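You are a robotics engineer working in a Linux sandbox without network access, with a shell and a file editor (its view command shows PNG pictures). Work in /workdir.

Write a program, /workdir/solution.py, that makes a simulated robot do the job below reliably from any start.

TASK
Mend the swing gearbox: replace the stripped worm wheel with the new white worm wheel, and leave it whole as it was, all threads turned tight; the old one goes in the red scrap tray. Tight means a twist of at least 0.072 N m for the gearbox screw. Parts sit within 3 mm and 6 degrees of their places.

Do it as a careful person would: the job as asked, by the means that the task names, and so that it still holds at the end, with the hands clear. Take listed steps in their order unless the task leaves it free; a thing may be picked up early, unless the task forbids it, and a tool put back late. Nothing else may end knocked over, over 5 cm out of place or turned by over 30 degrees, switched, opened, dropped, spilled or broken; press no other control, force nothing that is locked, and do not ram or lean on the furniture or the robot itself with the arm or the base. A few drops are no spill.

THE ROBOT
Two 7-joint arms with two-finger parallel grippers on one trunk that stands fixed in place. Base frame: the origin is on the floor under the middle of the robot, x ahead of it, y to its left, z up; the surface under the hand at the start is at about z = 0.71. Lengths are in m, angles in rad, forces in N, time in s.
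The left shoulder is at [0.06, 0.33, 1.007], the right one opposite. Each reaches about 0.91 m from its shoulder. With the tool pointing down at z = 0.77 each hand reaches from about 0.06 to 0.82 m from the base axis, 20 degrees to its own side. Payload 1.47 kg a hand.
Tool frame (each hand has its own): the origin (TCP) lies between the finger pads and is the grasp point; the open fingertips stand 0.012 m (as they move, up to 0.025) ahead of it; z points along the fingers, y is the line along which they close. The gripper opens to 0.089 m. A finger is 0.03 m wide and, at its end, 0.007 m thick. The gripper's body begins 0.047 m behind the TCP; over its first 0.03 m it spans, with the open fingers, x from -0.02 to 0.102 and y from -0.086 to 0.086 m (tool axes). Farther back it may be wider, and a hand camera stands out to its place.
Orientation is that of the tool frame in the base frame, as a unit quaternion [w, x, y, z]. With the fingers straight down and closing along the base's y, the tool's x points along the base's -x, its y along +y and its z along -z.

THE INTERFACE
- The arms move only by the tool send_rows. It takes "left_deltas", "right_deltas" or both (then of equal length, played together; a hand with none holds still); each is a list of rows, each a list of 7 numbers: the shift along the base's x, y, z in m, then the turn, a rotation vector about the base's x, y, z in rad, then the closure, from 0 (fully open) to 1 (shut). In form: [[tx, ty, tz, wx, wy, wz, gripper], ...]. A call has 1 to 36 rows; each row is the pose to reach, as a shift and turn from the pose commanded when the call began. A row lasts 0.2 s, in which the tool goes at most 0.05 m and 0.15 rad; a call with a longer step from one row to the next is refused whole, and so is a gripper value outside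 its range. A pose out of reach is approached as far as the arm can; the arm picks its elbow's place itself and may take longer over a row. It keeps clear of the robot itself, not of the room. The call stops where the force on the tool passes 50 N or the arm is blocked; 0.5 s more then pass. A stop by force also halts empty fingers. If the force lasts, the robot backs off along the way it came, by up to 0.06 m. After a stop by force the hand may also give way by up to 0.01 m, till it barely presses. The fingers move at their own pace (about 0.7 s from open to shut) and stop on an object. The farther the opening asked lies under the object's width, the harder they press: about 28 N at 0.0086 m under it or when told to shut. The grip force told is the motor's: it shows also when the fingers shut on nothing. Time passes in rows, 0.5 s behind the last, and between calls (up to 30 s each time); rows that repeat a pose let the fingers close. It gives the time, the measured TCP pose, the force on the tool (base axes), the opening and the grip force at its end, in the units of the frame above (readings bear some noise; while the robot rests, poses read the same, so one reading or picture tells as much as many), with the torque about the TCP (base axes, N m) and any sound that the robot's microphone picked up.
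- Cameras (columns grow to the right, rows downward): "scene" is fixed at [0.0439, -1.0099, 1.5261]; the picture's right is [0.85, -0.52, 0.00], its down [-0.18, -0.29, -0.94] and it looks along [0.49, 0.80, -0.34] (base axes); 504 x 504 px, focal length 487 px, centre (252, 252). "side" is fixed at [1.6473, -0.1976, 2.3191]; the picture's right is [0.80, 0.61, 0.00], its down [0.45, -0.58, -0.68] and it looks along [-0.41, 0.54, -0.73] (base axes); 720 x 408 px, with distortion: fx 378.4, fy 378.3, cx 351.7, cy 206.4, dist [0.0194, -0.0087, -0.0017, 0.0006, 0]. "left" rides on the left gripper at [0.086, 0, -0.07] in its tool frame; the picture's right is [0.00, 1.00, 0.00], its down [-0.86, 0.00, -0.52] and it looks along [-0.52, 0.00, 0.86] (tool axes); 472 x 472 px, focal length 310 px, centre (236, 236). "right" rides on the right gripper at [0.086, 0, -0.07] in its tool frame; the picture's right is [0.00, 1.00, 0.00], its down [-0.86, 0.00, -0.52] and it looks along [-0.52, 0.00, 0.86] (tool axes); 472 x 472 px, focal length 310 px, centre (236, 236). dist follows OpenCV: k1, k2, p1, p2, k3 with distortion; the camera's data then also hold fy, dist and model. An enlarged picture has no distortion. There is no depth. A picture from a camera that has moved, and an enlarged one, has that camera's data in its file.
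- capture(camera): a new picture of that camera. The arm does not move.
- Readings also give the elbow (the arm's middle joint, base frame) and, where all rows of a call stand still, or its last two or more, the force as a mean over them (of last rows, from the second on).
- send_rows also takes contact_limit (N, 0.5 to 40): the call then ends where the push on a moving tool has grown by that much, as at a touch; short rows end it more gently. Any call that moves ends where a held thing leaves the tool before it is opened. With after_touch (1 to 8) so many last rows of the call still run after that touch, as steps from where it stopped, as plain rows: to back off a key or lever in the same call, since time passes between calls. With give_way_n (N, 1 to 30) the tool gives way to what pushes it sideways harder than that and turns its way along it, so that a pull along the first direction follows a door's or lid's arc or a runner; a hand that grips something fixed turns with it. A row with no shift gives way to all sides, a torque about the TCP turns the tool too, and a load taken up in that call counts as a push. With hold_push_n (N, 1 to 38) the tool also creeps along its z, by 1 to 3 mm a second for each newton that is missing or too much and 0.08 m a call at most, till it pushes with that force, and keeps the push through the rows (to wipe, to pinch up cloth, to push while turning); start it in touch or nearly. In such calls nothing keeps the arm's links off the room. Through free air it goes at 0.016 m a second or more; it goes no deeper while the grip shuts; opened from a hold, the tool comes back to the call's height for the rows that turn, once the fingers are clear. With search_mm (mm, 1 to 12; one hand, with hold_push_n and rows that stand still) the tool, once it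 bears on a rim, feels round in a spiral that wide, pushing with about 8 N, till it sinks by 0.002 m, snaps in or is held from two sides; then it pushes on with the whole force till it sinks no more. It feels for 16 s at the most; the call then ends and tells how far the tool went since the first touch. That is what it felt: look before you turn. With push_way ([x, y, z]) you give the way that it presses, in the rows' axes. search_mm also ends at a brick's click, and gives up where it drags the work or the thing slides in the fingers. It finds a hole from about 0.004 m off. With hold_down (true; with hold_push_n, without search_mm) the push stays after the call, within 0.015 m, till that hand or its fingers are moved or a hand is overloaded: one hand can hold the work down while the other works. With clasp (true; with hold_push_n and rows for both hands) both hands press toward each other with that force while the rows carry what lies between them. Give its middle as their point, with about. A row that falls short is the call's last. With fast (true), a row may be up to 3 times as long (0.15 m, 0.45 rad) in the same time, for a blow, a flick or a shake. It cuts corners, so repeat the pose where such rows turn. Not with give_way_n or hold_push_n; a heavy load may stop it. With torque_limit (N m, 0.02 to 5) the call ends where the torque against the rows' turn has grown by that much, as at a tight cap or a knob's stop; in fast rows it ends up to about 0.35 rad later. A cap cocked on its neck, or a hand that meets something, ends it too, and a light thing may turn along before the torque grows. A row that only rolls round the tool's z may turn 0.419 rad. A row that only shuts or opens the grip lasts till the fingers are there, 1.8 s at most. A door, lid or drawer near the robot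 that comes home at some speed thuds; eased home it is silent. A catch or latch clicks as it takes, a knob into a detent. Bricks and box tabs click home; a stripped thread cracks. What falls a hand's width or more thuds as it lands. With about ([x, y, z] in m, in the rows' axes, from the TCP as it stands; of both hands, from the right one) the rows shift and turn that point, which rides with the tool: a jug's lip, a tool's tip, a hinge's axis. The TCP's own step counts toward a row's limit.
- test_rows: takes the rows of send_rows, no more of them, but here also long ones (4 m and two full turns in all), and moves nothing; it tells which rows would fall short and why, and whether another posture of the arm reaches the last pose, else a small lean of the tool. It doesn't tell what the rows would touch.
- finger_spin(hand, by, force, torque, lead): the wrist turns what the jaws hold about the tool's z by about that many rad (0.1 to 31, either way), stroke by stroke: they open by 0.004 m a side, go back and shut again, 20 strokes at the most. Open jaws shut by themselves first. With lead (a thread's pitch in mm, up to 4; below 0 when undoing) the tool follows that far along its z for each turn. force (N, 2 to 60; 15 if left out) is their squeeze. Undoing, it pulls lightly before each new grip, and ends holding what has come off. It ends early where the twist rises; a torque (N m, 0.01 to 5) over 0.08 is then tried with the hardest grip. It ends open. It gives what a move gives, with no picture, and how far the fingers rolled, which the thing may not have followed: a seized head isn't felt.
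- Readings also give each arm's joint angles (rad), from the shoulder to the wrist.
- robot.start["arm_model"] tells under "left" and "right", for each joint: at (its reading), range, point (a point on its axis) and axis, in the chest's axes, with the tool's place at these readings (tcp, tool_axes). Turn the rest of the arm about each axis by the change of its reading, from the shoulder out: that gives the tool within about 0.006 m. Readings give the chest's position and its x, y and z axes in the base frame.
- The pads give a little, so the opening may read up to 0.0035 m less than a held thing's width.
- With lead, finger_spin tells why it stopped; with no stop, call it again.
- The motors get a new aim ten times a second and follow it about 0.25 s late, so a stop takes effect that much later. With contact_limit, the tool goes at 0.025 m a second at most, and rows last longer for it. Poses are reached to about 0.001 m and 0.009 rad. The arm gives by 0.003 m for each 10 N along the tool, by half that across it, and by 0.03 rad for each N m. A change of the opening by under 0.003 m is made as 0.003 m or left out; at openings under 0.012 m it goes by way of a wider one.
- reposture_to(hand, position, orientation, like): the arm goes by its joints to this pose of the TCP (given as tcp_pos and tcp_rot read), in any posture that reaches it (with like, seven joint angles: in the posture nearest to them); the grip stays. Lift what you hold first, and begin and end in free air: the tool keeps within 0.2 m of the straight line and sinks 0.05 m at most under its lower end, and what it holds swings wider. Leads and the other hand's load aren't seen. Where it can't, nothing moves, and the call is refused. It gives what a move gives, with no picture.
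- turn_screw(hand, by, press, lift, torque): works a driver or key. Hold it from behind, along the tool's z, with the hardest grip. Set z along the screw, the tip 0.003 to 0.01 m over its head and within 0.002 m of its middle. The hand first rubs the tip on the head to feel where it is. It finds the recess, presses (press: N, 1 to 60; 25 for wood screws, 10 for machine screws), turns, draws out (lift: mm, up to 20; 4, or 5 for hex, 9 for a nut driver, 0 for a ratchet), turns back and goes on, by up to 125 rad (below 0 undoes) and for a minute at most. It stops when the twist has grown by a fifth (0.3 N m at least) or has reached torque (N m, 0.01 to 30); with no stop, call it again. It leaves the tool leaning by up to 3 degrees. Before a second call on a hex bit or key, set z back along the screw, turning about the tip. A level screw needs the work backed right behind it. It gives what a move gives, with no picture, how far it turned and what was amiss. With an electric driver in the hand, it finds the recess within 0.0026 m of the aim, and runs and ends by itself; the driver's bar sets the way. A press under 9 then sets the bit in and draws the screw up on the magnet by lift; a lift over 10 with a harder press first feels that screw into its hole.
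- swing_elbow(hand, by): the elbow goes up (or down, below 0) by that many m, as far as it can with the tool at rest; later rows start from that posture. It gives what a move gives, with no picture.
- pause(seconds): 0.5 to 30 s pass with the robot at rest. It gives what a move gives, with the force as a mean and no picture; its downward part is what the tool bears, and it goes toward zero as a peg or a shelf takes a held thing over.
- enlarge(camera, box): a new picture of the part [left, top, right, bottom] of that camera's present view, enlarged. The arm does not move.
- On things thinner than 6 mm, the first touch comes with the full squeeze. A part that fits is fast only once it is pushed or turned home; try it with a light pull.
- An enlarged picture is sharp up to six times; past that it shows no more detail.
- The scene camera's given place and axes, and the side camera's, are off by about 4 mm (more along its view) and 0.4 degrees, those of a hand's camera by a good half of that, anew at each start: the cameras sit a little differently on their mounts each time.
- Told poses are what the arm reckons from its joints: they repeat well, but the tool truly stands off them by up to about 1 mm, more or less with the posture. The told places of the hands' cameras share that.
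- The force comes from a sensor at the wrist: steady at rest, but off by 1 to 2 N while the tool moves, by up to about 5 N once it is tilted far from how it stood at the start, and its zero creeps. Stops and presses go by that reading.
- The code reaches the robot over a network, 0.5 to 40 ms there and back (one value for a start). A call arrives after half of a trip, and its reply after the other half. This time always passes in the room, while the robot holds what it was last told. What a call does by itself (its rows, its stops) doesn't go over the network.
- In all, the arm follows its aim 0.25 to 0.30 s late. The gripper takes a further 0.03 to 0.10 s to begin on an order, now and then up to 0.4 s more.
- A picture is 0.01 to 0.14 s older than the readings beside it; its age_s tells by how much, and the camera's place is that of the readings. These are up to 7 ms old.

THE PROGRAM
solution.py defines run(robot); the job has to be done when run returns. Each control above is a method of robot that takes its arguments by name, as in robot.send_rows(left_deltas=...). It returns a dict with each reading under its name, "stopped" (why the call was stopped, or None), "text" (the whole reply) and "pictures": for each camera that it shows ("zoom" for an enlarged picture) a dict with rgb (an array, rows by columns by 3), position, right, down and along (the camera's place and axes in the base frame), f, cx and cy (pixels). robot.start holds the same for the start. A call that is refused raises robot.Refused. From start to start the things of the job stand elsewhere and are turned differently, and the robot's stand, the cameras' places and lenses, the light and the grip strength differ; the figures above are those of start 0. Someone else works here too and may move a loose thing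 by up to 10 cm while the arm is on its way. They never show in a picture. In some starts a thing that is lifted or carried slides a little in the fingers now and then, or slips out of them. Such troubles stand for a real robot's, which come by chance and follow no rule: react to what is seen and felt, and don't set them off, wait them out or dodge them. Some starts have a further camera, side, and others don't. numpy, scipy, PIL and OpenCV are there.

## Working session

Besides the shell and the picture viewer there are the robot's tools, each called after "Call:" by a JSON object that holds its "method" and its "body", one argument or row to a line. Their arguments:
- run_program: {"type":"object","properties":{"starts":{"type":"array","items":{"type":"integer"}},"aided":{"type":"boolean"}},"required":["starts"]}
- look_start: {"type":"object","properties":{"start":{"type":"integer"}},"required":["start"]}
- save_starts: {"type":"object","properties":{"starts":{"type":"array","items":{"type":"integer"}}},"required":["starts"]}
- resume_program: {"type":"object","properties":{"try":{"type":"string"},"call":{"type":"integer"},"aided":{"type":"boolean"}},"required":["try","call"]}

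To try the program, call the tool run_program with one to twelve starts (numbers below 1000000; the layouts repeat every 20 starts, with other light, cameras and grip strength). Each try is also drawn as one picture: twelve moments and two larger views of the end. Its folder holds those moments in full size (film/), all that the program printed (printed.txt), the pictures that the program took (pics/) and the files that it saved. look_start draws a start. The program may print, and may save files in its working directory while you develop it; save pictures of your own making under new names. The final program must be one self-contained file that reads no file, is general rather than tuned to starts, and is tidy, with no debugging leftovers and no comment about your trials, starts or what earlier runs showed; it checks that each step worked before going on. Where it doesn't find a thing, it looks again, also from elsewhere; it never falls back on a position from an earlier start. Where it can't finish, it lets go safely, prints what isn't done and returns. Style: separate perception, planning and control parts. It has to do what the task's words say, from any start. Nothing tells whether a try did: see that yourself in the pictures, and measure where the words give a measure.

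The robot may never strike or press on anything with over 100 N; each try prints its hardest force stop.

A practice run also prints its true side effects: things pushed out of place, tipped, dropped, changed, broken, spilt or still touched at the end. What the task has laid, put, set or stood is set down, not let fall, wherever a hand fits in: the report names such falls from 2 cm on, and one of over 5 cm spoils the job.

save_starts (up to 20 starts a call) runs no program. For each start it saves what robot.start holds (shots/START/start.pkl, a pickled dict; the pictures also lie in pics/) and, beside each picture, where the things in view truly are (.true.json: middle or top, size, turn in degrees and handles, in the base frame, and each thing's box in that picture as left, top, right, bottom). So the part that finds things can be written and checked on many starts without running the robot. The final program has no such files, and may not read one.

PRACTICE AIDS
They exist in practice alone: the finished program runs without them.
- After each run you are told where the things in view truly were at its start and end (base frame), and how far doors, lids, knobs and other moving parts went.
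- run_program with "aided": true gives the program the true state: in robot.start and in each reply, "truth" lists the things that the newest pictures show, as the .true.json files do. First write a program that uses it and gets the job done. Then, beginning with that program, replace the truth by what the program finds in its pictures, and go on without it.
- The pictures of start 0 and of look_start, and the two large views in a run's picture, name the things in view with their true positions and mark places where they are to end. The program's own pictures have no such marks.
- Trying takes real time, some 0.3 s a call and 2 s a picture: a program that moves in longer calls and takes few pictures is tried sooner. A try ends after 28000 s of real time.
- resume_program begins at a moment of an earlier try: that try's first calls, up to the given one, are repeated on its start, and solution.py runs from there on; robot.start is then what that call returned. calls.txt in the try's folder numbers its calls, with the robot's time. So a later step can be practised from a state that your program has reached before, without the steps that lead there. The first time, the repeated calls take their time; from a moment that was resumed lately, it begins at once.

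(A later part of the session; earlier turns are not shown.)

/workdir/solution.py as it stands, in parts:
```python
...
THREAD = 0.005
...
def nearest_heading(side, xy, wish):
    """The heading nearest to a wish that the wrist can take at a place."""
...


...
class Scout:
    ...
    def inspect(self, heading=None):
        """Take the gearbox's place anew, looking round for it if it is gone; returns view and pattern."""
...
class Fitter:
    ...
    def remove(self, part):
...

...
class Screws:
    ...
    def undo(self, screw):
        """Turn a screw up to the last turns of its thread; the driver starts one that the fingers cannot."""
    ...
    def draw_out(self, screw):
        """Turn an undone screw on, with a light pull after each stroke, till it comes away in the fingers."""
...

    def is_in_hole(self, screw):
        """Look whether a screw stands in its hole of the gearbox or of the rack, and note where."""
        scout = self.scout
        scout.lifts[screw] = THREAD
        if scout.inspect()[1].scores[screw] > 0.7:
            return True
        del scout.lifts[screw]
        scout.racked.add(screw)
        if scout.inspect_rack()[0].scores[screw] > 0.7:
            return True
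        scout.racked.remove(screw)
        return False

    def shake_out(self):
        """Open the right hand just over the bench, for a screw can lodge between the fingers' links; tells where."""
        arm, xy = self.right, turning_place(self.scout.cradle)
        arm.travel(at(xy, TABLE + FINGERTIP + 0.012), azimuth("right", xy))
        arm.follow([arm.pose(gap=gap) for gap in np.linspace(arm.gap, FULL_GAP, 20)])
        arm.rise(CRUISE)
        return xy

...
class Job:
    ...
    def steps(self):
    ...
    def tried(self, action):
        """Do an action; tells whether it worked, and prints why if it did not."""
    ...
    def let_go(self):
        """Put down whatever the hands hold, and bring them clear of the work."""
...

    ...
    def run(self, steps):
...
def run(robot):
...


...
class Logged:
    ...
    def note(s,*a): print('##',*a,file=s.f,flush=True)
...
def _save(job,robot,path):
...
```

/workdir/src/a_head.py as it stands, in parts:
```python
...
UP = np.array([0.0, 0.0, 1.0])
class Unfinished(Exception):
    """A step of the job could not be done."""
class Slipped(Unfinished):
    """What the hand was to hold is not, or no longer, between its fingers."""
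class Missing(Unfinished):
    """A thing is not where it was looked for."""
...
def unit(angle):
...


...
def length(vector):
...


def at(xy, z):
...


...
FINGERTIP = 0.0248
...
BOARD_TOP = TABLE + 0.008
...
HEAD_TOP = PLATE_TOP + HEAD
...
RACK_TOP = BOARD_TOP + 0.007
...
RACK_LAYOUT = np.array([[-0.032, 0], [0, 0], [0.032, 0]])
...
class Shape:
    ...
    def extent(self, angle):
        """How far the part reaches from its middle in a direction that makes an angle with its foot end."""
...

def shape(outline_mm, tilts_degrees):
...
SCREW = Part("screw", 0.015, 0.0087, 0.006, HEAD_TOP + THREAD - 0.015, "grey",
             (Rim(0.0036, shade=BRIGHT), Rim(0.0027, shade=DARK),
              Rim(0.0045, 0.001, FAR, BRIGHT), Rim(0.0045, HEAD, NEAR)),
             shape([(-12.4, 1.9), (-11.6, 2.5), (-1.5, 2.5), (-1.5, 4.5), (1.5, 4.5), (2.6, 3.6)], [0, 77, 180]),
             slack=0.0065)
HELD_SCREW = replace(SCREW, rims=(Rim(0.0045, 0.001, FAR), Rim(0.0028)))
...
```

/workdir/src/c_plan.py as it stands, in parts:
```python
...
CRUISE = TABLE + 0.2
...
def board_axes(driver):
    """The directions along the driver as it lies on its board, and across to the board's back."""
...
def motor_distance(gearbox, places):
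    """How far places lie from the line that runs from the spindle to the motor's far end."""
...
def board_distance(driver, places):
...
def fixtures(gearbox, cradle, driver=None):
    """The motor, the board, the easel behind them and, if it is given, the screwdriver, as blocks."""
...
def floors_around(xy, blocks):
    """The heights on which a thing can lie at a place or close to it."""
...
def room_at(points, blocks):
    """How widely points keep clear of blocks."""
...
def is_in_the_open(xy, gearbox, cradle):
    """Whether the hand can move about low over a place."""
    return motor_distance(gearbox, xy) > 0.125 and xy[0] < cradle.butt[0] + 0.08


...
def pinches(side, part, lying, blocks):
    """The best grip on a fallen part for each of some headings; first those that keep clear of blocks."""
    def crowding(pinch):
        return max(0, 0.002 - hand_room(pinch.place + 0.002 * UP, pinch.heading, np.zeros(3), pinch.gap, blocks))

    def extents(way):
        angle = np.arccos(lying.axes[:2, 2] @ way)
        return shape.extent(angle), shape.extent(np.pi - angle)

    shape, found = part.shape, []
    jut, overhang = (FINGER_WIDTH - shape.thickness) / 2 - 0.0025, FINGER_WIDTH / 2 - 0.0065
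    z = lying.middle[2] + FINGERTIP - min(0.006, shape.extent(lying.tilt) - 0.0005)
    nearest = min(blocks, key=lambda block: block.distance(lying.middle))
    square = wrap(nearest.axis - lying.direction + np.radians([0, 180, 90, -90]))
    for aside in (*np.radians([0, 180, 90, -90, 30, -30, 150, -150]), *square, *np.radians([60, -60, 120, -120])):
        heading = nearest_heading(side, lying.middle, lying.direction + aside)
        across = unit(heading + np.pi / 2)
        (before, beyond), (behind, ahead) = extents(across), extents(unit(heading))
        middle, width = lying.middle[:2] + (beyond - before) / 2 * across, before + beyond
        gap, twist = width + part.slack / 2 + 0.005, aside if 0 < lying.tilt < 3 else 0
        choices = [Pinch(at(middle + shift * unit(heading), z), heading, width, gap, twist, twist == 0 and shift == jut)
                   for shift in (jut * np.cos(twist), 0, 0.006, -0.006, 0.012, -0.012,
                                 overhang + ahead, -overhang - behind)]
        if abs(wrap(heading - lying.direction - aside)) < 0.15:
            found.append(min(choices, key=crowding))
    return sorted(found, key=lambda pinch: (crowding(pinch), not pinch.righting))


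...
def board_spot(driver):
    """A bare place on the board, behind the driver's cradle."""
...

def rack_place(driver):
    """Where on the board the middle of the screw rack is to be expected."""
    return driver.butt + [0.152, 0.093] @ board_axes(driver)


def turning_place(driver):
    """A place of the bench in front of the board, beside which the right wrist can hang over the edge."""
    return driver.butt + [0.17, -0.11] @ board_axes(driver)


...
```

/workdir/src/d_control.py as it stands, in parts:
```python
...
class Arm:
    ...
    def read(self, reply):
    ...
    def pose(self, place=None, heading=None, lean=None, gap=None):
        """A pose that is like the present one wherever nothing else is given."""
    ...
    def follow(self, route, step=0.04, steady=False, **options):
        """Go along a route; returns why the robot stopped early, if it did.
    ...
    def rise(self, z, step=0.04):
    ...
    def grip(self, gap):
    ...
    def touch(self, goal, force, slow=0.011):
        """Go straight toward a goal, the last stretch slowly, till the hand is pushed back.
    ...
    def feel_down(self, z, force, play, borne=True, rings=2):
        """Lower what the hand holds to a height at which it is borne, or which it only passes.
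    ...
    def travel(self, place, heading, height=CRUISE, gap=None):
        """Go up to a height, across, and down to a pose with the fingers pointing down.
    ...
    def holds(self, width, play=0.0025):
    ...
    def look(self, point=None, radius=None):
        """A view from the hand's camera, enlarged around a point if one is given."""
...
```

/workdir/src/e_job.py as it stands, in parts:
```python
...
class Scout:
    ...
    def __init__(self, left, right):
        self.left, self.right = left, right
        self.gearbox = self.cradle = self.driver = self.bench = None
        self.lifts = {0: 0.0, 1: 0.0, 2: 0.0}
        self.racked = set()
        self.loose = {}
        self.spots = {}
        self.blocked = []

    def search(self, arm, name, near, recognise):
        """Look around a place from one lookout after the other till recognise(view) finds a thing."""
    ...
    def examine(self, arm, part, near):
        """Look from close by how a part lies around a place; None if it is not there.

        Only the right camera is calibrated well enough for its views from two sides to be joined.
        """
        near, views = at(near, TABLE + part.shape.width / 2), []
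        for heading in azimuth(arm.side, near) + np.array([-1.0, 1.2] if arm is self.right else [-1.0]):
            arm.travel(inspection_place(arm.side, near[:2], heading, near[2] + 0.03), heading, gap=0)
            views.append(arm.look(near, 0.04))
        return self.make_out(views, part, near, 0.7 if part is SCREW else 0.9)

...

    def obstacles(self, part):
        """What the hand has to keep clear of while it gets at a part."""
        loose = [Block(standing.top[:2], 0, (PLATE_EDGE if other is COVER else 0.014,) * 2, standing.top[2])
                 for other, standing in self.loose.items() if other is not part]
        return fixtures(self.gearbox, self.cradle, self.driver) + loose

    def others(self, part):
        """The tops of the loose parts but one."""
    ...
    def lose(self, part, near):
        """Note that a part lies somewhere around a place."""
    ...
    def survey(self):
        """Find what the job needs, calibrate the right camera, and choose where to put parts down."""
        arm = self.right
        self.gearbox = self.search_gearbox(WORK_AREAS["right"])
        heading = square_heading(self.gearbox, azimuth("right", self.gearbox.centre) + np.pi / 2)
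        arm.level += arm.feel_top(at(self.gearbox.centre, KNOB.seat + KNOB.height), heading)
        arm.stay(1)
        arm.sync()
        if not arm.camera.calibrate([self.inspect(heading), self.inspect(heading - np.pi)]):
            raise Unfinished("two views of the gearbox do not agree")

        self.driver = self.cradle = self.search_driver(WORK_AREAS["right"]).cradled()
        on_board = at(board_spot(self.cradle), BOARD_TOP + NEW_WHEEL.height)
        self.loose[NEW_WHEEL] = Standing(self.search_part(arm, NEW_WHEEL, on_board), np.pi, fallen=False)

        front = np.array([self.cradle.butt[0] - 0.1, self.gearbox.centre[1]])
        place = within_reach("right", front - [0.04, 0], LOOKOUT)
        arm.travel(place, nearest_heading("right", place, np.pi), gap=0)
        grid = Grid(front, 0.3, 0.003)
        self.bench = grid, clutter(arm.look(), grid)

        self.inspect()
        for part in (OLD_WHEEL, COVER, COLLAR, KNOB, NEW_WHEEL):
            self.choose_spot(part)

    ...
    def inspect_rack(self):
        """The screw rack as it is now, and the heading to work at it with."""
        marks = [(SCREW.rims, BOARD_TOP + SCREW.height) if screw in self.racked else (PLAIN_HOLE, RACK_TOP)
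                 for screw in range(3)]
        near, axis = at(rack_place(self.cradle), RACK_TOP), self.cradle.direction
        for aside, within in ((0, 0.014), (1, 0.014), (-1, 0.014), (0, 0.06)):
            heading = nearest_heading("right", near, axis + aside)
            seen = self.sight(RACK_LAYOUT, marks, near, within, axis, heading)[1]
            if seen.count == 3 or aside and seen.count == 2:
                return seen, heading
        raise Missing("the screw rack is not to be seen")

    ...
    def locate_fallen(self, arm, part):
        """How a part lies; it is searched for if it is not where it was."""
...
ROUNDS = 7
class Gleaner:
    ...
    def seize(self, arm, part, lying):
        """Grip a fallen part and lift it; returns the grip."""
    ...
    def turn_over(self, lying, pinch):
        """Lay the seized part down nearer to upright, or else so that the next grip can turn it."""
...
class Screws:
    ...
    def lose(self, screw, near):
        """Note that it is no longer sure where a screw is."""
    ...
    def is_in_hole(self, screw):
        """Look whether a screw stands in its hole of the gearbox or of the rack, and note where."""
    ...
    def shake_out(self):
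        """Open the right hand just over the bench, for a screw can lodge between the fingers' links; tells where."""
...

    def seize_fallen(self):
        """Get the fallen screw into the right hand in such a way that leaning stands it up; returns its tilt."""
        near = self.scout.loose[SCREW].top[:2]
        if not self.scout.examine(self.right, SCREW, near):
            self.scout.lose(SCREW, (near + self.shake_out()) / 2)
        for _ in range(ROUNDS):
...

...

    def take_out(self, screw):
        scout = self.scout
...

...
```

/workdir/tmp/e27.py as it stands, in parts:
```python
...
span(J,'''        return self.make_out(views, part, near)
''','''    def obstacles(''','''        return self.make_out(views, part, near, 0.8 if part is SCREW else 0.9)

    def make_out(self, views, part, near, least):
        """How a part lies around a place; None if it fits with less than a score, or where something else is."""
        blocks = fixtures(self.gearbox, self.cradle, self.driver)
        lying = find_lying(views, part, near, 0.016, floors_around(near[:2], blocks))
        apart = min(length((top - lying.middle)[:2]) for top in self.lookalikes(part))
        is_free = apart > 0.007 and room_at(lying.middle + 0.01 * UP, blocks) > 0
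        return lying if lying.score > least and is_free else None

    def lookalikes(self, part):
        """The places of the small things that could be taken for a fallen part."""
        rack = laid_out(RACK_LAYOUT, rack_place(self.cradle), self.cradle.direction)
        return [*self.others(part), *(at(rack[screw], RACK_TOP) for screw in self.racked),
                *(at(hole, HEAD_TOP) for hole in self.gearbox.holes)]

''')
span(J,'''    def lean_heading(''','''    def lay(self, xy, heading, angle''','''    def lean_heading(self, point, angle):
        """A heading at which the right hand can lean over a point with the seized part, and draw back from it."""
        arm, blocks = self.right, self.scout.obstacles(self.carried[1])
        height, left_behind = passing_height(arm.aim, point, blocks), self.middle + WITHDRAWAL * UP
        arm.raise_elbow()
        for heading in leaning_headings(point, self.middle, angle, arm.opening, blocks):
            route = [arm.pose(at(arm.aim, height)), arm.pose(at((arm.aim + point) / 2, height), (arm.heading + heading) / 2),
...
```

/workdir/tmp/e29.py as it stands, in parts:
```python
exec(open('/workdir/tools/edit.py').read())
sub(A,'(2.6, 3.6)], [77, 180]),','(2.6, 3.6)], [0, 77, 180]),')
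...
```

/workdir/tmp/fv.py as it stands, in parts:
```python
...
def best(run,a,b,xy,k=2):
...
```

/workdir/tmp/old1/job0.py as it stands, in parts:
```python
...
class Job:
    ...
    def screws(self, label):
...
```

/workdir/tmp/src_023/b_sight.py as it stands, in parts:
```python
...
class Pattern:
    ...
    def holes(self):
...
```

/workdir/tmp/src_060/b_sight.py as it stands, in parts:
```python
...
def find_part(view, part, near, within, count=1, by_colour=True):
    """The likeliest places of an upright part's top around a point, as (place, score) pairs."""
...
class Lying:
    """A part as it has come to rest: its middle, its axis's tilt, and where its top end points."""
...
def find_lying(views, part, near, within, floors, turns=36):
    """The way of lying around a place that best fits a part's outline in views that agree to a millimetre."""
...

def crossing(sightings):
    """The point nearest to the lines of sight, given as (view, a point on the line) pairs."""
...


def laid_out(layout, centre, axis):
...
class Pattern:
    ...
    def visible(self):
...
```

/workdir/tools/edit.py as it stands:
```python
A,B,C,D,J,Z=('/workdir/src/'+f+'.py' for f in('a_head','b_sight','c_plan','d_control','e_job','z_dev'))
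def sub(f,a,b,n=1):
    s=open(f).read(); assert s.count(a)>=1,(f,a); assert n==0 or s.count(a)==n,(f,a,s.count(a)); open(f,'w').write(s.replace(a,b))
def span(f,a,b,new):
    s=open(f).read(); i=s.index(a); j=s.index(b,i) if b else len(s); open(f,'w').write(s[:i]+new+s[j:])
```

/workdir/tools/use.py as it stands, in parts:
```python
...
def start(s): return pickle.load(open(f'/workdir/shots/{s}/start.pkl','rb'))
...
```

```bash
cd /workdir && cat src/d_control.py; cat tmp/x12.py; cat build.sh
```

```text
# ---------------------------------------------------------------------------------------------
# Control
# ---------------------------------------------------------------------------------------------

class Arm:
    """One arm with its gripper and camera.

    The pose that it is meant to have is a place (aim), a heading, a lean and the fingers' gap.
    Rows count from the pose that the robot holds as commanded; origin is the reckoning of that.
    level is how much too high the robot tells the hand's places, and hang is how far the foot of
    what the hand holds lies under the grasp point.
    """

    def __init__(self, robot, side):
        self.robot, self.side = robot, side
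        self.camera = Camera(robot.start["pictures"][side])
        self.model = robot.start["arm_model"][side]
        self.level = self.hang = self.heading = 0.0
        self.read(robot.start)
        self.gap = min(self.opening + 0.0005, FULL_GAP)
        self.unloaded = self.force
        self.sync()

    def read(self, reply):
        self.reply = reply
        w, x, y, z = reply[self.side + "_tcp_rot"]
        self.place = reply[self.side + "_tcp_pos"] - self.level * UP
        self.axes = Rotation.from_quat([x, y, z, w]).as_matrix()
        self.force = np.array(reply.get(self.side + "_mean force", reply[self.side + "_ft_force"]))
        self.twist = reply[self.side + "_torque"][2]
        self.opening = reply[self.side + "_opening"]
        self.joints = np.array(reply[self.side + "_joint angles"])
        self.roll = self.joints[6]

    def measured(self):
        """The place, heading and lean as read; the wrist's roll tells which way round it stands."""
        pivot = np.cross(-UP, self.axes[:, 2])
        lean = pivot / max(length(pivot), 1e-9) * np.arctan2(length(pivot), -self.axes[2, 2])
        near = self.heading
        if length(lean) < 0.3:
            near = azimuth(self.side, self.place) + (self.roll if self.side == "left" else -self.roll)
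        return self.place, near + wrap(bearing((turn(-lean) @ self.axes)[:, 0]) - near), lean

    def sync(self):
        self.aim, self.heading, self.lean = self.origin = self.measured()

    def pose(self, place=None, heading=None, lean=None, gap=None):
        """A pose that is like the present one wherever nothing else is given."""
        return (self.aim if place is None else np.array(place, float),
                self.heading if heading is None else heading,
                self.lean if lean is None else np.array(lean, float),
                self.gap if gap is None else gap)

    def interpolate(self, route, step):
        """Cut a route into poses that lie one row apart."""
        last, poses = self.origin, []
        for place, heading, lean, gap in route:
            shift, roll, tilt = length(place - last[0]), abs(heading - last[1]), length(lean - last[2])
            only_rolls = shift < 0.003 and tilt < 0.01 and length(lean) < 0.01
            count = int(np.ceil(max(1, shift / step, (tilt + roll) / (0.41 if only_rolls else 0.14))))
            for k in range(1, count + 1):
                poses.append((*(a + (b - a) * k / count for a, b in zip(last, (place, heading, lean))), gap))
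            last = (place, heading, lean)
        return poses

    def rows(self, poses):
        """Poses as the robot takes them, with each turn continuing the one before."""
        start, spin, rows = tool_axes(*self.origin[1:]), np.zeros(3), []
        for place, heading, lean, gap in poses:
            short = Rotation.from_matrix(tool_axes(heading, lean) @ start.T).as_rotvec()
            long = short * (1 - 2 * np.pi / max(length(short), 1e-9))
            spin = short if length(short - spin) < length(long - spin) else long
            closure = np.clip(1 - gap / FULL_GAP, 0, 1)
            rows.append([float(value) for value in (*(place - self.origin[0]), *spin, closure)])
        return {self.side + "_deltas": rows}

    def can_follow(self, route):
        return "short" not in self.robot.test_rows(**self.rows(route))["text"]

    def follow(self, route, step=0.04, steady=False, **options):
        """Go along a route; returns why the robot stopped early, if it did.

        Unless steady is set, the hand's readings in free air correct the reckoning.
        """
        poses = self.interpolate(route, step)
        for first in range(0, len(poses), 36):
            batch = poses[first:first + 36]
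            self.read(self.robot.send_rows(**self.rows(batch), **options))
            self.aim, self.heading, self.lean, self.gap = batch[-1]
            stopped = self.reply["stopped"]
            if stopped:
                self.sync()
                if "left the tool" in stopped:
                    raise Slipped(f"what the {self.side} hand held has slipped from it")
                if not options:
                    raise Unfinished(f"the {self.side} arm {stopped}")
                return stopped
            if "out of reach" in self.reply["text"]:
                self.sync()
                if length(self.aim - batch[-1][0]) > 0.004:
                    raise OutOfReach(f"the {self.side} arm does not reach {batch[-1][0].round(3)}")
            else:
                loaded = steady or length(self.force) > 3.5
                trust = 0 if loaded else 0.3 if length(self.place - self.aim) < 0.002 else 1
                self.origin = tuple(a + trust * (b - a) for a, b in zip(batch[-1], self.measured()))
        return None

    def move(self, place=None, heading=None, lean=None, gap=None, dwell=0, step=0.04, **options):
        return self.follow([self.pose(place, heading, lean, gap)] * (1 + dwell), step, **options)

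    def rise(self, z, step=0.04):
        self.move(at(self.aim, max(z, self.aim[2])), step=step)

    def stay(self, count, **options):
        """Send rows that stand still."""
        self.read(self.robot.send_rows(**self.rows([(*self.origin, self.gap)] * count), **options))
        if self.reply["stopped"] or options:
            self.sync()

    def grip(self, gap):
        self.gap = gap
        self.stay(3)

    def touch(self, goal, force, slow=0.011):
        """Go straight toward a goal, the last stretch slowly, till the hand is pushed back.

        Tells whether it was.
        """
        start, heading, lean, _ = self.pose()
        distance = max(length(goal - start), 1e-6)
        way = (goal - start) / distance
        route = [self.pose(goal - short * way) for short in np.arange(0, min(slow, distance), 0.0015)[::-1]]
        stopped = self.follow(route, contact_limit=force)
        if stopped and "on the row's line" in stopped:
            self.origin = (start + way * ((self.place - start) @ way), heading, lean)
            self.aim, self.heading, self.lean = self.origin
        return bool(stopped)

    def feel_down(self, z, force, play, borne=True, rings=2):
        """Lower what the hand holds to a height at which it is borne, or which it only passes.

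        Where it catches more than play above, the hand tries a little to one side after the other.
        Tells whether it got there.
        """
        caught, places = np.inf, []
        while True:
            self.touch(at(self.aim, z - 0.004 * borne), force, slow=np.inf)
            if self.place[2] < z + play:
                return self.place[2] > z - 0.003
            if self.place[2] < caught - 0.0015:
                caught, places = self.place[2], surroundings(self.aim[:2], 0.00095, rings)[1:]
            if not places:
                return False
            free = self.aim[2] + 0.0015
            self.follow([self.pose(at(self.aim, free)), *[self.pose(at(places.pop(0), free))] * 2], steady=True)

    def bear(self, way, force):
        """Shift in small steps till the hand bears on something with a force."""
        for _ in range(5):
            if (self.unloaded - self.force) @ way < force:
                self.move(self.aim + 0.0004 * way, steady=True)

    def feel_top(self, top, heading):
        """Bring the shut fingers down on a thing's top; returns how much higher it is felt."""
        self.travel(top + (FINGERTIP + 0.012) * UP, heading, gap=0)
        if not self.touch(top + (FINGERTIP - 0.008) * UP, 2, slow=0.016):
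            raise Missing("the fingers did not meet what they felt for")
        return self.place[2] - FINGERTIP - top[2]

    def press(self, force, sound):
        """Press down step by step, giving way sideways, till a sound comes or the push is that hard."""
        for _ in range(45):
            if sound in self.reply["text"] or -self.pull > force:
                break
            self.move(self.aim + at(0.0001 * self.force, -0.001), steady=True)
        self.move(self.place + 0.004 * UP, step=0.004, steady=True)

    def draw_up(self, distance, force, step):
        """Pull upward step by step; tells whether the hand rose that far before it took that force."""
        start = self.place[2]
        for _ in range(30):
            if self.place[2] > start + distance or self.pull > force:
                break
            self.move(self.aim + step * UP, steady=True)
        return self.place[2] > start + distance

    @property
    def pull(self):
        """How hard the hand is drawn down, as against its last stop in free air."""
        return self.unloaded[2] - self.force[2]

    def travel(self, place, heading, height=CRUISE, gap=None):
        """Go up to a height, across, and down to a pose with the fingers pointing down.

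        The hand goes gently if it is laden, and feels its way where it comes down among the things.
        """
        upright, step = np.zeros(3), 0.02 if self.laden else 0.04
        start, over = at(self.aim, max(height, self.aim[2])), at(place, max(height, place[2]))
        low = at(place, np.clip(LOW, place[2], over[2]))
        route = [self.pose(start, lean=upright)]
        meanwhile = 0.14 * length(over - start) / step
        partway = heading - np.clip(heading - self.heading, -meanwhile, meanwhile)
        if abs(partway - self.heading) > 0.3:
            route.append(self.pose(start, partway, upright, gap))
        route += [self.pose(over, heading, upright, gap), self.pose(low, heading, upright, gap)]
        self.follow(route, step)
        if low[2] > place[2] and self.move(place, contact_limit=8):
            raise Unfinished(f"something is in the way of the {self.side} hand")
        self.unloaded = self.force

    def rest(self):
        """Go out of the way and take up the plain posture, by stages if the wrist or the elbow is far from it."""
        place = RESTS[self.side]
        heading = azimuth(self.side, place)
        plain = np.array([-heading if self.side == "left" else heading, 0, 0, 2, 0, 1.3, 0])
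        with suppress(OutOfReach):
            self.rise(CRUISE)
            if abs(self.joints[2]) > 0.7:
                self.raise_elbow()
            if self.joints[5] < 0:
                self.unwind(plain)
            self.move(place, np.clip(self.heading, heading - 1.5, heading + 1.5), np.zeros(3))
        if abs(self.joints[0] - plain[0]) > 1.4:
            self.reposture(place, tool_axes(heading), (self.joints + plain) / 2)
        if not self.reposture(place, tool_axes(heading), plain):
            self.unwind(plain)
            self.reposture(place, tool_axes(heading), plain)
        if length(self.place - place) > 0.03:
            raise OutOfReach(f"the {self.side} arm does not get out of the way")

    def raise_elbow(self):
        self.arrange(self.robot.swing_elbow, by=0.2)

    def unwind(self, posture):
        """Go toward a posture in short hops of the joints, with the tool high over the bench."""
        hops = int(np.abs(posture - self.joints).max() / 0.18) + 1
        for like in np.linspace(self.joints, posture, hops + 1)[1:]:
            place, axes = tool_pose(self.model, like)
            self.reposture(at(place, max(place[2], RESTS[self.side][2])), axes, like)

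    def reposture(self, place, axes, like):
        x, y, z, w = Rotation.from_matrix(axes).as_quat()
        return self.arrange(self.robot.reposture_to, position=place.tolist(), orientation=[w, x, y, z],
                            like=like.tolist())

    def arrange(self, control, **options):
        """Change the arm's posture with one of the robot's controls; tells whether the robot found a way."""
        try:
            self.read(control(hand=self.side, **options))
        except self.robot.Refused:
            return False
        self.sync()
        return True

    @property
    def laden(self):
        return self.gap == 0 and self.opening > 0.003

    def holds(self, width, play=0.0025):
        return self.laden and abs(self.opening - width) < play

    def turn_screw(self, **options):
        self.read(self.robot.turn_screw(hand=self.side, **options))
        self.sync()
        return self.reply["stopped"] or ""

    def look(self, point=None, radius=None):
        """A view from the hand's camera, enlarged around a point if one is given."""
        if point is None:
            picture = self.robot.capture(camera=self.side)["pictures"][self.side]
        else:
            box = self.camera.box_around((point - self.place) @ self.axes, radius)
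            picture = self.robot.enlarge(camera=self.side, box=box)["pictures"]["zoom"]
        return self.camera.view({**picture, "position": picture["position"] - self.level * UP})
NAMES={'knob':'cream pull knob','cover':'black gearbox cover','collar':'brass clutch collar','stripped wheel':'stripped worm wheel','white wheel':'white worm wheel','screw':'gearbox screw'}
ATTEMPTS=6
def let_fall(job,xy,way,z):
    arm=job.right; arm.travel(at(xy-0.04*way,z),nearest_heading('right',xy,arm.heading))
    arm.follow([arm.pose(at(xy-0.02*way,z)),arm.pose(at(xy,z),gap=0.06),arm.pose(at(xy+0.01*way,z),gap=0.06)]); arm.grip(0)
def experiment(job,robot):
    attempt=lambda f: any(job.tried(f) or job.let_go() for _ in range(ATTEMPTS))
    sc=job.scout; rng=np.random.default_rng(int(1e4*robot.start['left_tcp_pos'][0]))
    job.run(job.steps()[:3])
    for part in (NEW_WHEEL,KNOB):
        if attempt(lambda: job.fitter.fetch(job.right,part)):
            d=sc.spots[part]-sc.gearbox.centre
            let_fall(job,sc.gearbox.centre+rng.uniform(0.4,1)*d,d/length(d),0.87); job.let_go()
            robot.note('DROPPED',part.name); n=robot.n
            ok=attempt(lambda: (job.fitter.fetch(job.right,part),job.fitter.park()))
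            print(part.name,'recovered' if ok else 'LOST',n,robot.n,[(t['centre'],t['tilt']) for t in robot.truth if t['name']==NAMES[part.name]])
            if not ok: del sc.loose[part]
    for k in (0,1,2):
        if attempt(lambda: (job.screws.retrieve(k),job.screws.undo(k),job.screws.draw_out(k)) if k not in sc.racked else 0) and k not in sc.racked:
            d=rack_place(sc.cradle)-sc.gearbox.holes[k]
            let_fall(job,sc.gearbox.holes[k]+rng.uniform(0.3,0.95)*d,d/length(d),0.9); job.let_go()
        n=robot.n
        ok=attempt(lambda: job.screws.take_out(k)); print('screw',k,ok,n,robot.n)
        if not ok: sc.loose.pop(SCREW,0)
    return True
#!/bin/sh
cd /workdir/src
if [ "$1" = final ]; then cat a_head.py b_sight.py c_plan.py d_control.py e_job.py > ../solution.py
else cat a_head.py b_sight.py c_plan.py d_control.py e_job.py z_dev.py > ../solution.py; fi
python -c "import ast;exec(open('../solution.py').read())" && python ../tools/undef.py; wc -l ../solution.py
```

```bash
cd /workdir && cp -r src tmp/src_061 && cat > tmp/e30.py <<'EOF'
exec(open('/workdir/tools/edit.py').read())
# upright screws
sub(B,'''def crossing(sightings):''','''def find_upright(views, part, near, within, floors):
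    """How a part stands around a place, by the rims of its top, on the floor where the views agree best."""
    def standing_on(floor):
        guess = at(near, floor + part.height)
        tops, scores = zip(*(find_part(view, part, guess, within, by_colour=False)[0] for view in views))
        middle = at(tops[np.argmax(scores)], floor + part.shape.extent(0))
        return length(tops[0] - tops[-1]), floor, Lying(middle, 0.0, 0.0, max(scores))

    return min(map(standing_on, floors))[2]


def crossing(sightings):''')
span(J,'''        return self.make_out(views, part, near, 0.7 if''','''    def obstacles(self''','''        return self.make_out(views, part, near, 0.8 if part is SCREW else 0.9)

    def make_out(self, views, part, near, least):
        """How a part lies around a place; None if it fits with less than a score, or where something else is.

        An upright screw is known by the recess in its head.
        """
        def is_free(lying):
            apart = min(length((top - lying.middle)[:2]) for top in self.lookalikes(part))
            return apart > 0.007 and room_at(lying.middle + 0.01 * UP, blocks) > -0.004 * (lying.score > 1)

        blocks = fixtures(self.gearbox, self.cradle, self.driver)
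        where = views, part, near, 0.016, floors_around(near[:2], blocks)
        found = [(find_upright(*where), 1.0)] if part is SCREW else []
        found.append((find_lying(*where), least))
        return next((lying for lying, bound in found if lying.score > bound and is_free(lying)), None)

    def lookalikes(self, part):
        """The places of the small things that could be taken for a fallen part."""
        return [*self.others(part), *(at(self.rack[screw], RACK_TOP) for screw in self.racked),
                *(at(self.gearbox.holes[screw], HEAD_TOP) for screw in self.lifts)]

''')
sub(J,"self.gearbox = self.cradle = self.driver = self.bench = None","self.gearbox = self.rack = self.cradle = self.driver = self.bench = None")
sub(J,'''        on_board = at(board_spot(self.cradle)''','''        self.rack = rack_holes(self.cradle)
        on_board = at(board_spot(self.cradle)''')
sub(J,'''near, axis = at(rack_place(self.cradle), RACK_TOP), self.cradle.direction''','''near, axis = at(self.rack[1], RACK_TOP), self.cradle.direction''')
sub(J,'''            if seen.count == 3 or aside and seen.count == 2:
''','''            if seen.count == 3 or aside and seen.count == 2:
                self.rack = seen.holes
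''')
span(C,'def rack_place(driver):','def turning_place','''def rack_holes(driver):
    """Where on the board the holes of the screw rack are to be expected."""
    return laid_out(RACK_LAYOUT, driver.butt + [0.152, 0.093] @ board_axes(driver), driver.direction)


''')
sub(C,"for shift in (jut * np.cos(twist), 0,","for shift in (jut * np.cos(twist) * (lying.tilt > 0), 0,")
sub(C,'''    return motor_distance(gearbox, xy) > 0.125 and xy[0] < cradle.butt[0] + 0.08''','''    return motor_distance(gearbox, xy) > 0.125 and board_distance(cradle, xy) > 0.02 and xy[0] < cradle.butt[0] + 0.08''')
span(J,'    def seize_fallen(self):','    def take_out(self, screw):','''    def glean(self, screw):
        """Stand a fallen screw on its tip, and take it by its head."""
        arm, scout, gleaner = self.right, self.scout, self.gleaner
        near = scout.loose[SCREW].top[:2]
        if not scout.examine(arm, SCREW, near):
            scout.lose(SCREW, (near + self.shake_out()) / 2)
        for _ in range(ROUNDS):
            lying = scout.locate_fallen(arm, SCREW)
            pinch = gleaner.seize(arm, SCREW, lying)
            if lying.tilt == 0 and abs(gleaner.middle[0]) < 0.003 and arm.holds(SCREW.width):
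                gleaner.carried, self.carried, arm.hang = None, screw, SCREW.hang
                return
            gleaner.turn_over(lying, pinch)
        raise Unfinished("a fallen screw does not stand up")

    def retrieve(self, screw):
        """If a screw has gone astray, find it; one that has fallen is taken into the hand."""
        if SCREW in self.scout.loose:
            if not self.is_in_hole(screw):
                self.glean(screw)
            del self.scout.loose[SCREW]

    def touch_tip(self):
        """Touch the held screw's tip down beside a hole, which gauges its length."""
        arm = self.right
        felt = arm.holds(SCREW.width) and arm.touch(arm.aim - 0.026 * UP, 2, slow=0.026)
        if not arm.holds(SCREW.width):
            raise Slipped("a screw has slipped from the hand")
        if not felt:
            raise Unfinished("a screw's tip is not to be felt")

    def insert(self, hole, depth, beside, heading):
        """Stand the carried screw in a hole; beside is a direction in which the hole's rim is wide."""
        arm, offset = self.right, 0.008 * unit(beside)
        arm.travel(hole + at(offset, arm.hang + 0.015), heading)
        self.touch_tip()
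        top, rim = at(arm.place, hole[2] + SCREW.height), arm.place[2]
        seen, score = find_part(arm.look(top, 0.02), HELD_SCREW, top, 0.012, by_colour=False)[0]
        if score > 0.6 and length(seen - top) > 0.002:
            offset = offset + (seen - top)[:2]
        arm.follow([arm.pose(at(arm.aim, rim + 0.003)), *[arm.pose(at(arm.aim[:2] - offset, rim + 0.003))] * 2])
        if not arm.feel_down(max(rim - depth, hole[2] + FINGERTIP), 2, 0.0012, rings=4):
            arm.rise(CRUISE)
            raise Unfinished("a screw does not go into its hole")
        arm.grip(SCREW.open_gap)
        self.carried = None
        arm.rise(CRUISE)

    def park(self):
        """Stand the carried screw, if there is one, in the rack, and see that it stands there."""
        screw, scout = self.carried, self.scout
        if screw is None:
            return
        if not self.right.holds(SCREW.width):
            self.lose(screw, self.right.place)
            raise Slipped("a screw is not in the hand")
        rack, heading = scout.inspect_rack()
        inward = rack.axis + np.pi * (screw == 2)
        self.insert(at(rack.holes[screw], RACK_TOP), RACK_TOP - BOARD_TOP, inward, heading)
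        scout.racked.add(screw)
        if not scout.inspect_rack()[0].visible[screw]:
            self.lose(screw, rack.holes[screw])
            raise Missing("a screw does not stand in the rack")

''')
EOF
python tmp/e30.py && ./build.sh && awk 'length>120' src/[a-e]*.py; cat src/z_dev.py; cat tmp/sc3.py | head -50
```

```text
undefined [] unused ['persistent_id', 'persistent_load']
2488 ../solution.py


# ------------------------------- development tail -------------------------------
import pickle, traceback, sys, time
RESUME=None      # (run folder, step index)
SLIP_STOP=False
STOP_AFTER=None  # last step index to do
np.set_printoptions(precision=4, suppress=True, linewidth=200)
def _stack(depth):
    f=sys._getframe(depth); names=[]; part=None
    while f:
        n=f.f_code.co_name
        if f.f_code.co_filename==_stack.__code__.co_filename and n not in('run','call','follow','move','look','<lambda>','<listcomp>','<genexpr>','_run','wrapped','tried','attempt','d_tried','d_attempt'): names.append(n)
        if part is None and isinstance(f.f_locals.get('part'),Part): part=f.f_locals['part'].name
        f=f.f_back
    return '>'.join(names[::-1])+(f'[{part}]' if part else '')
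class Logged:
    SKIP=('time_s','left_','right_','chest','right joints','left joints','head pan')
    def __init__(s,robot):
        s.r=robot; s.start=robot.start; s.Refused=robot.Refused; s.f=open('log.txt','w'); s.n=0; s.known={}; s.where=''; s.truth=None; s.job=None; s.screws=None
    def note(s,*a): print('##',*a,file=s.f,flush=True)
    def watch(s,truth):
        for t in truth or []:
            if 'centre' in t and 'yaw' in t and t['name']!='gearbox screw':
                o=s.known.get(t['name'])
                if o is None or np.linalg.norm(np.array(o['centre'])-t['centre'])>0.0025 or abs(o.get('tilt',0)-t.get('tilt',0))>1 or abs(o['yaw']-t['yaw'])>2:
                    s.note('truth',t['name'],t['centre'],t.get('yaw'),t.get('tilt')); s.known[t['name']]=t
        sc=sorted((t['centre'],t['tilt']) for t in truth or [] if t['name']=='gearbox screw')
        if sc and sc!=s.screws: s.note('truth screws',*[f"{c} {t}" for c,t in sc]); s.screws=sc
    def __getattr__(s,name):
        fn=getattr(s.r,name)
        def call(**kw):
            w=_stack(1)
            if w!=s.where: print('>>',w,file=s.f); s.where=w
            try: d=fn(**kw)
            except s.Refused as e: s.n+=1; print(s.n,'REFUSED',name,e,file=s.f,flush=True); raise
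            s.n+=1
            side='left' if ('left_deltas' in kw or kw.get('hand')=='left' or kw.get('camera')=='left') else 'right'
            ex=' | '.join(l for l in d.get('text','').split('\n') if not l.startswith(s.SKIP) and not l.startswith('stops so far')).replace("the force on the tool changed by as much as was asked; the commanded pose now lies on the row's line, as far along as the tool got",'touch')
            opts={k:(len(v) if k.endswith('deltas') else v) for k,v in kw.items() if k not in('hand','camera','position','orientation','like')}
            if side+'_tcp_pos' in d:
                q=d[side+'_tcp_rot']; h=bearing(Rotation.from_quat([*q[1:],q[0]]).as_matrix()[:,0]); J=d[side+'_joint angles']
                print(s.n,f"{d['time_s']:.0f}",name[:5],side[0],*d[side+'_tcp_pos'],f'h{h:.3f}','F',*d[side+'_ft_force'],'Tz',d[side+'_torque'][2],'o',d[side+'_opening'],'J',round(J[0],1),round(J[2],1),round(J[4],1),round(J[5],1),round(J[6],2),' '.join(f"{k.replace('left_deltas','n').replace('right_deltas','n')}={v}" for k,v in opts.items()),ex[:400],file=s.f,flush=True)
            else: print(s.n,name,side[0],ex[:300] if name=='test_rows' else '',file=s.f,flush=True)
            if name in('capture','enlarge'):
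                arm=getattr(s.job,side); s.truth=d.get('truth')
                for p in d['pictures'].values():
                    q={k:v for k,v in p.items() if k!='rgb'}
                    q['position']=q['position']-arm.level*UP
                    q.update(truth=d.get('truth'),label=w,side=side,tcp=arm.place,axes=arm.axes,opening=arm.opening,gains=arm.camera.gains,mount=arm.camera.mount)
                    pickle.dump(q,open(f'p{s.n:03d}.pkl','wb')); cv2.imwrite(f'p{s.n:03d}.png',p['rgb'][:,:,::-1])
                s.watch(d.get('truth'))
            return d
        return call
def _names(robot):
    n={k:v for k,v in globals().items() if isinstance(v,Part) or (isinstance(v,type) and v.__module__==Job.__module__)}
    n.update(robot=robot,Refused=robot.Refused); return n
def _save(job,robot,path):
    ids={id(v):k for k,v in _names(robot).items()}
    class P(pickle.Pickler):
        def persistent_id(s,o): return ids.get(id(o))
    for a in (job.left,job.right): a.reply={k:v for k,v in a.reply.items() if k not in('pictures',)}
    P(open(path,'wb')).dump((robot.n,job))
def _load(robot,path):
    names=_names(robot)
    class U(pickle.Unpickler):
        def persistent_load(s,k): return names[k]
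    return U(open(path,'rb')).load()
def experiment(job,robot): return False
def run(robot):
    robot=Logged(robot); robot.watch(robot.start.get('truth')); G=globals()
    def spy(owner,name,extra=None):
        fn=owner[name] if isinstance(owner,dict) else getattr(owner,name)
        def wrapped(*a,**k):
            r=fn(*a,**k); robot.note(name,str(extra(a,r) if extra else r).replace('array','').replace('np.float64','').replace('\n','').replace('  ',' ')[:260]); return r
        if isinstance(owner,dict): owner[name]=wrapped
        else: setattr(owner,name,wrapped)
    for n in ('find_part','find_tray','find_driver','find_tip','crossing','find_edge','find_lying','find_oddments'): spy(G,n)
    spy(G,'find_pattern',lambda a,r: f"{r.centre} {r.axis:.4f} sc {r.scores.round(2)} off {(1000*np.linalg.norm(r.places-r.holes,axis=1)).round(1)}")
    spy(Screws,'spin',lambda a,r: (a[1:],{k:round(1000*v,1) for k,v in a[0].scout.lifts.items()}))
    spy(Arm,'feel_top'); spy(Screwdriver,'measure_tip',lambda a,r:a[0].tip); spy(Arm,'bear',lambda a,r:a[0].force-a[0].unloaded); spy(Screwdriver,'tighten'); spy(Camera,'calibrate',lambda a,r:(r,a[0].mount)); spy(Arm,'feel_down',lambda a,r:(r,round(1000*(a[0].place[2]-a[1]),1)))
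    def d_tried(self,action):
        try: action()
        except self.troubles as trouble:
            robot.where0=robot.where; robot.note('TROUBLE',trouble); print(f'call {robot.n} {robot.where}: {trouble}')
            for arm in (self.right,self.left): arm.look()
            if isinstance(trouble,Slipped) and SLIP_STOP and (self.fitter.carried or self.screws.carried is not None or 'tighten' not in robot.where0):
                _save(self,robot,'state99.pkl'); robot.note('STEP',99,'after call',robot.n)
                arm=self.left if 'left hand' in str(trouble) else self.right
                arm.stay(5); xy=arm.place[:2].copy()
                (self.right if arm is self.left else self.left).rest()
                for place,heading in list(lookouts(arm.side,xy))[:3]: arm.travel(place,heading); arm.look()
                raise Exception('slip stop')
            return False
        return True
    Job.tried=d_tried
    first=0
    if RESUME:
        first=RESUME[1]; robot.n,job=_load(robot,f'/workdir/runs/{RESUME[0]}/state{first}.pkl')
    else: job=Job(robot)
    robot.job=job
    for a in (job.left,job.right):
        if not hasattr(a,'model'): a.model=pickle.load(open('/workdir/shots/8/start.pkl','rb'))['arm_model'][a.side]
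        if np.ndim(a.unloaded)==0: a.unloaded=a.force; a.hang=0.034
    if not hasattr(job.scout,'cradle'): job.scout.cradle=job.driver.__dict__.get('cradle') or job.scout.driver; job.driver.tip=DRIVER_REACH*UP
    if not hasattr(job,'gleaner'):
        job.gleaner=job.fitter.gleaner=job.screws.gleaner=Gleaner(job.scout)
        for st in job.scout.loose.values(): st.fallen=not st.gauged
    if not hasattr(job.driver,'misses'): job.driver.misses=0; job.driver.taken=True
    if RESUME and RESUME[1]==99: job.let_go()
    if RESUME and len(RESUME)>2: first=RESUME[2]
    attempt=Job.attempt; count=[first]
    def d_attempt(self,step):
        robot.note('STEP',count[0],'after call',robot.n); _save(self,robot,f'state{count[0]}.pkl'); count[0]+=1
        return attempt(self,step)
    Job.attempt=d_attempt
    try:
        if not experiment(job,robot): job.run(job.steps()[first:None if STOP_AFTER is None else STOP_AFTER+1])
    except Exception as e: robot.note('CRASH',traceback.format_exc()); print('CRASH',repr(e),robot.n,robot.where)
    print('calls',robot.n,'cpu %.0f'%time.process_time())
exec(open('/workdir/tools/use.py').read())
import collections
seen={}
for f in sorted(glob.glob('runs/0[3-9]*/p*.pkl')):
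    if not os.path.exists(os.path.dirname(f)+'/log.txt'): continue
    q=pickle.load(open(f,'rb'))
    if 'examine[screw' not in q['label'] or not q['truth']: continue
    run=f.split('/')[1]; n=int(os.path.basename(f)[1:-4]); q=load(run,n); v=V(q)
    for t in T(q,'gearbox screw'):
        c=np.array(t['centre']); p=v.pixel(c)/q['rgb'].shape[0]
        if np.all(abs(p-0.5)<0.25) and c[2]<0.76:
            k=(run,round(c[0],2),round(c[1],2))
            if len(seen.setdefault(k,[t['tilt'],c[2]]))<4:
                top=c+0.0075*UP
                if t['tilt']>60 and t['tilt']<100: top=c+0.012*UP
                seen[k].append(round(find_part(v,SCREW,top,0.01,by_colour=False)[0][1],2))
for k,x in sorted(seen.items(),key=lambda kv:kv[1][:2]):
    if x[0]!=77: print(k[0][:3],k[0][-3:],x,end='; ')
print(); print(sorted(max(x[2:]) for x in seen.values() if x[0]==77))
```

```bash
cd /workdir && cat > tmp/rk.py <<'EOF'
import glob,re,numpy as np
al=[]
for f in sorted(glob.glob('runs/0[3-6]*/log.txt')):
    w=''
    for l in open(f):
        if l.startswith('>>'): w=l
        elif l.startswith('## find_pattern') and 'inspect_rack' in w and 'is_in_hole' not in w:
            m=re.search(r'sc \[(.*?)\] off \[(.*?)\]',l); s=np.array(m.group(1).split(),float)
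            al.append((s.min(),f.split('/')[1],w.strip()[3:40],s))
al.sort(key=lambda a:a[0]); print(len(al))
for a in al[:40]: print(a)
EOF
python tmp/rk.py
```

```text
450
(np.float64(1.07), '033_start151', 'put_in>inspect_rack>sight', array([1.07, 1.17, 1.22]))
(np.float64(1.08), '030_start141', 'take_out>park>inspect_rack>sight', array([1.08, 1.97, 1.98]))
(np.float64(1.08), '042_start208', 'experiment>take_out>park>inspect_rack', array([1.08, 1.13, 2.  ]))
(np.float64(1.08), '059_start308', 'take_out>park>inspect_rack>sight', array([1.08, 1.99, 1.96]))
(np.float64(1.09), '030_start145', 'put_in>inspect_rack>sight', array([1.09, 1.17, 1.22]))
(np.float64(1.09), '033_start148', 'take_out>park>inspect_rack>sight', array([1.09, 2.11, 2.06]))
(np.float64(1.09), '034_start164', 'experiment>take_out>park>inspect_rack', array([1.09, 1.18, 1.97]))
(np.float64(1.09), '034_start165', 'experiment>take_out>park>inspect_rack', array([1.09, 1.94, 2.01]))
(np.float64(1.09), '042_start200', 'experiment>take_out>park>inspect_rack', array([1.09, 2.08, 2.03]))
(np.float64(1.09), '042_start206', 'experiment>take_out>park>inspect_rack', array([1.09, 1.2 , 2.02]))
(np.float64(1.09), '060_start328', 'experiment>take_out>park>inspect_rack', array([1.09, 1.96, 2.02]))
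(np.float64(1.09), '061_start356', 'experiment>take_out>park>inspect_rack', array([1.09, 2.1 , 2.11]))
(np.float64(1.1), '030_start141', 'put_in>inspect_rack>sight', array([1.1 , 1.19, 1.27]))
(np.float64(1.1), '030_start150', 'take_out>park>inspect_rack>sight', array([1.1 , 2.01, 1.87]))
(np.float64(1.1), '034_start164', 'experiment>take_out>park>inspect_rack', array([1.1 , 2.02, 1.89]))
(np.float64(1.1), '034_start166', 'experiment>take_out>park>inspect_rack', array([1.1 , 2.13, 1.94]))
(np.float64(1.1), '037_start178', 'experiment>take_out>park>inspect_rack', array([1.1 , 2.06, 1.93]))
(np.float64(1.1), '042_start201', 'experiment>take_out>park>inspect_rack', array([1.1 , 2.15, 2.11]))
(np.float64(1.1), '049_start317', 'take_out>park>inspect_rack>sight', array([1.1 , 1.19, 2.01]))
(np.float64(1.1), '053_start302', 'take_out>park>inspect_rack>sight', array([1.1 , 2.15, 2.08]))
(np.float64(1.1), '053_start306', 'put_in>pluck>inspect_rack>sight', array([1.1 , 1.23, 1.29]))
(np.float64(1.1), '053_start311', 'take_out>park>inspect_rack>sight', array([1.1 , 2.11, 2.08]))
(np.float64(1.1), '053_start311', 'put_in>pluck>inspect_rack>sight', array([1.1 , 1.16, 1.32]))
(np.float64(1.1), '053_start320', 'put_in>pluck>inspect_rack>sight', array([1.1 , 1.16, 1.23]))
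(np.float64(1.1), '060_start328', 'experiment>take_out>park>inspect_rack', array([1.1 , 1.17, 1.97]))
(np.float64(1.1), '060_start328', 'experiment>pluck>inspect_rack>sight[c', array([1.1 , 1.17, 1.27]))
(np.float64(1.11), '030_start140', 'take_out>park>inspect_rack>sight', array([1.11, 1.99, 1.95]))
(np.float64(1.11), '030_start141', 'take_out>park>inspect_rack>sight', array([1.11, 1.14, 2.03]))
(np.float64(1.11), '030_start143', 'take_out>park>inspect_rack>sight', array([1.11, 1.97, 2.02]))
(np.float64(1.11), '030_start144', 'take_out>park>inspect_rack>sight', array([1.11, 1.21, 2.06]))
(np.float64(1.11), '030_start144', 'put_in>inspect_rack>sight', array([1.11, 1.17, 1.27]))
(np.float64(1.11), '030_start147', 'put_in>inspect_rack>sight', array([1.11, 1.19, 1.27]))
(np.float64(1.11), '030_start148', 'take_out>park>inspect_rack>sight', array([1.11, 2.14, 2.11]))
(np.float64(1.11), '030_start149', 'take_out>park>inspect_rack>sight', array([1.11, 1.18, 2.08]))
(np.float64(1.11), '033_start148', 'take_out>park>inspect_rack>sight', array([1.11, 1.2 , 2.01]))
(np.float64(1.11), '033_start152', 'put_in>inspect_rack>sight', array([1.11, 1.19, 1.28]))
(np.float64(1.11), '034_start165', 'experiment>inspect_rack>sight[cover]', array([1.11, 1.2 , 1.24]))
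(np.float64(1.11), '034_start166', 'experiment>take_out>park>inspect_rack', array([1.11, 1.21, 1.96]))
(np.float64(1.11), '034_start168', 'experiment>take_out>park>inspect_rack', array([1.11, 1.99, 2.04]))
(np.float64(1.11), '034_start168', 'experiment>take_out>park>inspect_rack', array([1.11, 1.18, 2.  ]))
```

```bash
cd /workdir && cat > tmp/rk.py <<'EOF'
import glob,re,numpy as np
for key in ('is_in_hole>inspect_rack','is_in_hole>inspect>'):
  al=[]
  for f in sorted(glob.glob('runs/0[3-6]*/log.txt')):
    w=''
    for l in open(f):
        if l.startswith('>>'): w=l
        elif l.startswith('## find_pattern') and key in w:
            m=re.search(r'sc \[(.*?)\] off \[(.*?)\]',l); s=np.array(m.group(1).split(),float)
            al.append(float(s.min()))
  print(key,len(al),np.histogram(al,np.arange(0,1.5,0.1))[0])
EOF
python tmp/rk.py
cat > tmp/e31.py <<'EOF'
exec(open('/workdir/tools/edit.py').read())
span(J,'    def is_in_hole(self, screw):','    def shake_out','''    def is_in_gearbox(self, screw):
        """Look whether a screw stands in its hole of the gearbox, and note it."""
        lifts = self.scout.lifts
        lifts[screw] = THREAD
        if self.scout.inspect()[1].scores[screw] < 0.7:
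            del lifts[screw]
        return screw in lifts

    def is_in_rack(self, screw):
        """Look whether a screw stands in its hole of the rack, and note it."""
        racked = self.scout.racked
        racked.add(screw)
        if self.scout.inspect_rack()[0].scores[screw] < 0.8:
            racked.remove(screw)
        return screw in racked

''')
sub(J,"            if not self.is_in_hole(screw):","            if not self.is_in_gearbox(screw) and not self.is_in_rack(screw):")
sub(J,'''        scout.racked.add(screw)
        if not scout.inspect_rack()[0].visible[screw]:
            self.lose(screw, rack.holes[screw])
            raise Missing("a screw does not stand in the rack")
''','''        self.lose(screw, rack.holes[screw])
        if not self.is_in_rack(screw):
            raise Missing("a screw does not stand in the rack")
        del scout.loose[SCREW]
''')
EOF
python tmp/e31.py
cat > tmp/x13.py <<'EOF'
ATTEMPTS=4
def let_fall(job,xy,way,z):
    arm=job.right; arm.travel(at(xy-0.04*way,z),nearest_heading('right',xy,arm.heading))
    arm.follow([arm.pose(at(xy-0.02*way,z)),arm.pose(at(xy,z),gap=0.06),arm.pose(at(xy+0.01*way,z),gap=0.06)]); arm.grip(0)
def experiment(job,robot):
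    attempt=lambda f: any(job.tried(f) or job.let_go() for _ in range(ATTEMPTS))
    sc=job.scout; rng=np.random.default_rng(int(1e4*robot.start['left_tcp_pos'][0]))
    job.run(job.steps()[:3])
    for k in (0,1,2):
        if attempt(lambda: (job.screws.retrieve(k),job.screws.undo(k),job.screws.draw_out(k)) if k in sc.lifts else 0) and job.screws.carried is not None:
            d=sc.rack[1]-sc.gearbox.holes[k]
            job.tried(lambda: let_fall(job,sc.gearbox.holes[k]+rng.uniform(0.3,0.95)*d,d/length(d),0.9)); job.let_go()
        n=robot.n; _save(job,robot,f'state{50+k}.pkl'); robot.note('STEP',50+k,'after call',robot.n)
        ok=attempt(lambda: job.screws.take_out(k)); print('screw',k,ok,n,robot.n)
        if not ok: sc.loose.pop(SCREW,0)
    return True
EOF
./build.sh; cat tmp/x13.py >> solution.py
```

```text
is_in_hole>inspect_rack 420 [ 37  27  23  13  98 222   0   0   0   0   0   0   0   0]
is_in_hole>inspect> 224 [ 2 23 65 43 49  1  0  0  1  5  9 24  2  0]
undefined [] unused ['persistent_id', 'persistent_load']
2491 ../solution.py
```

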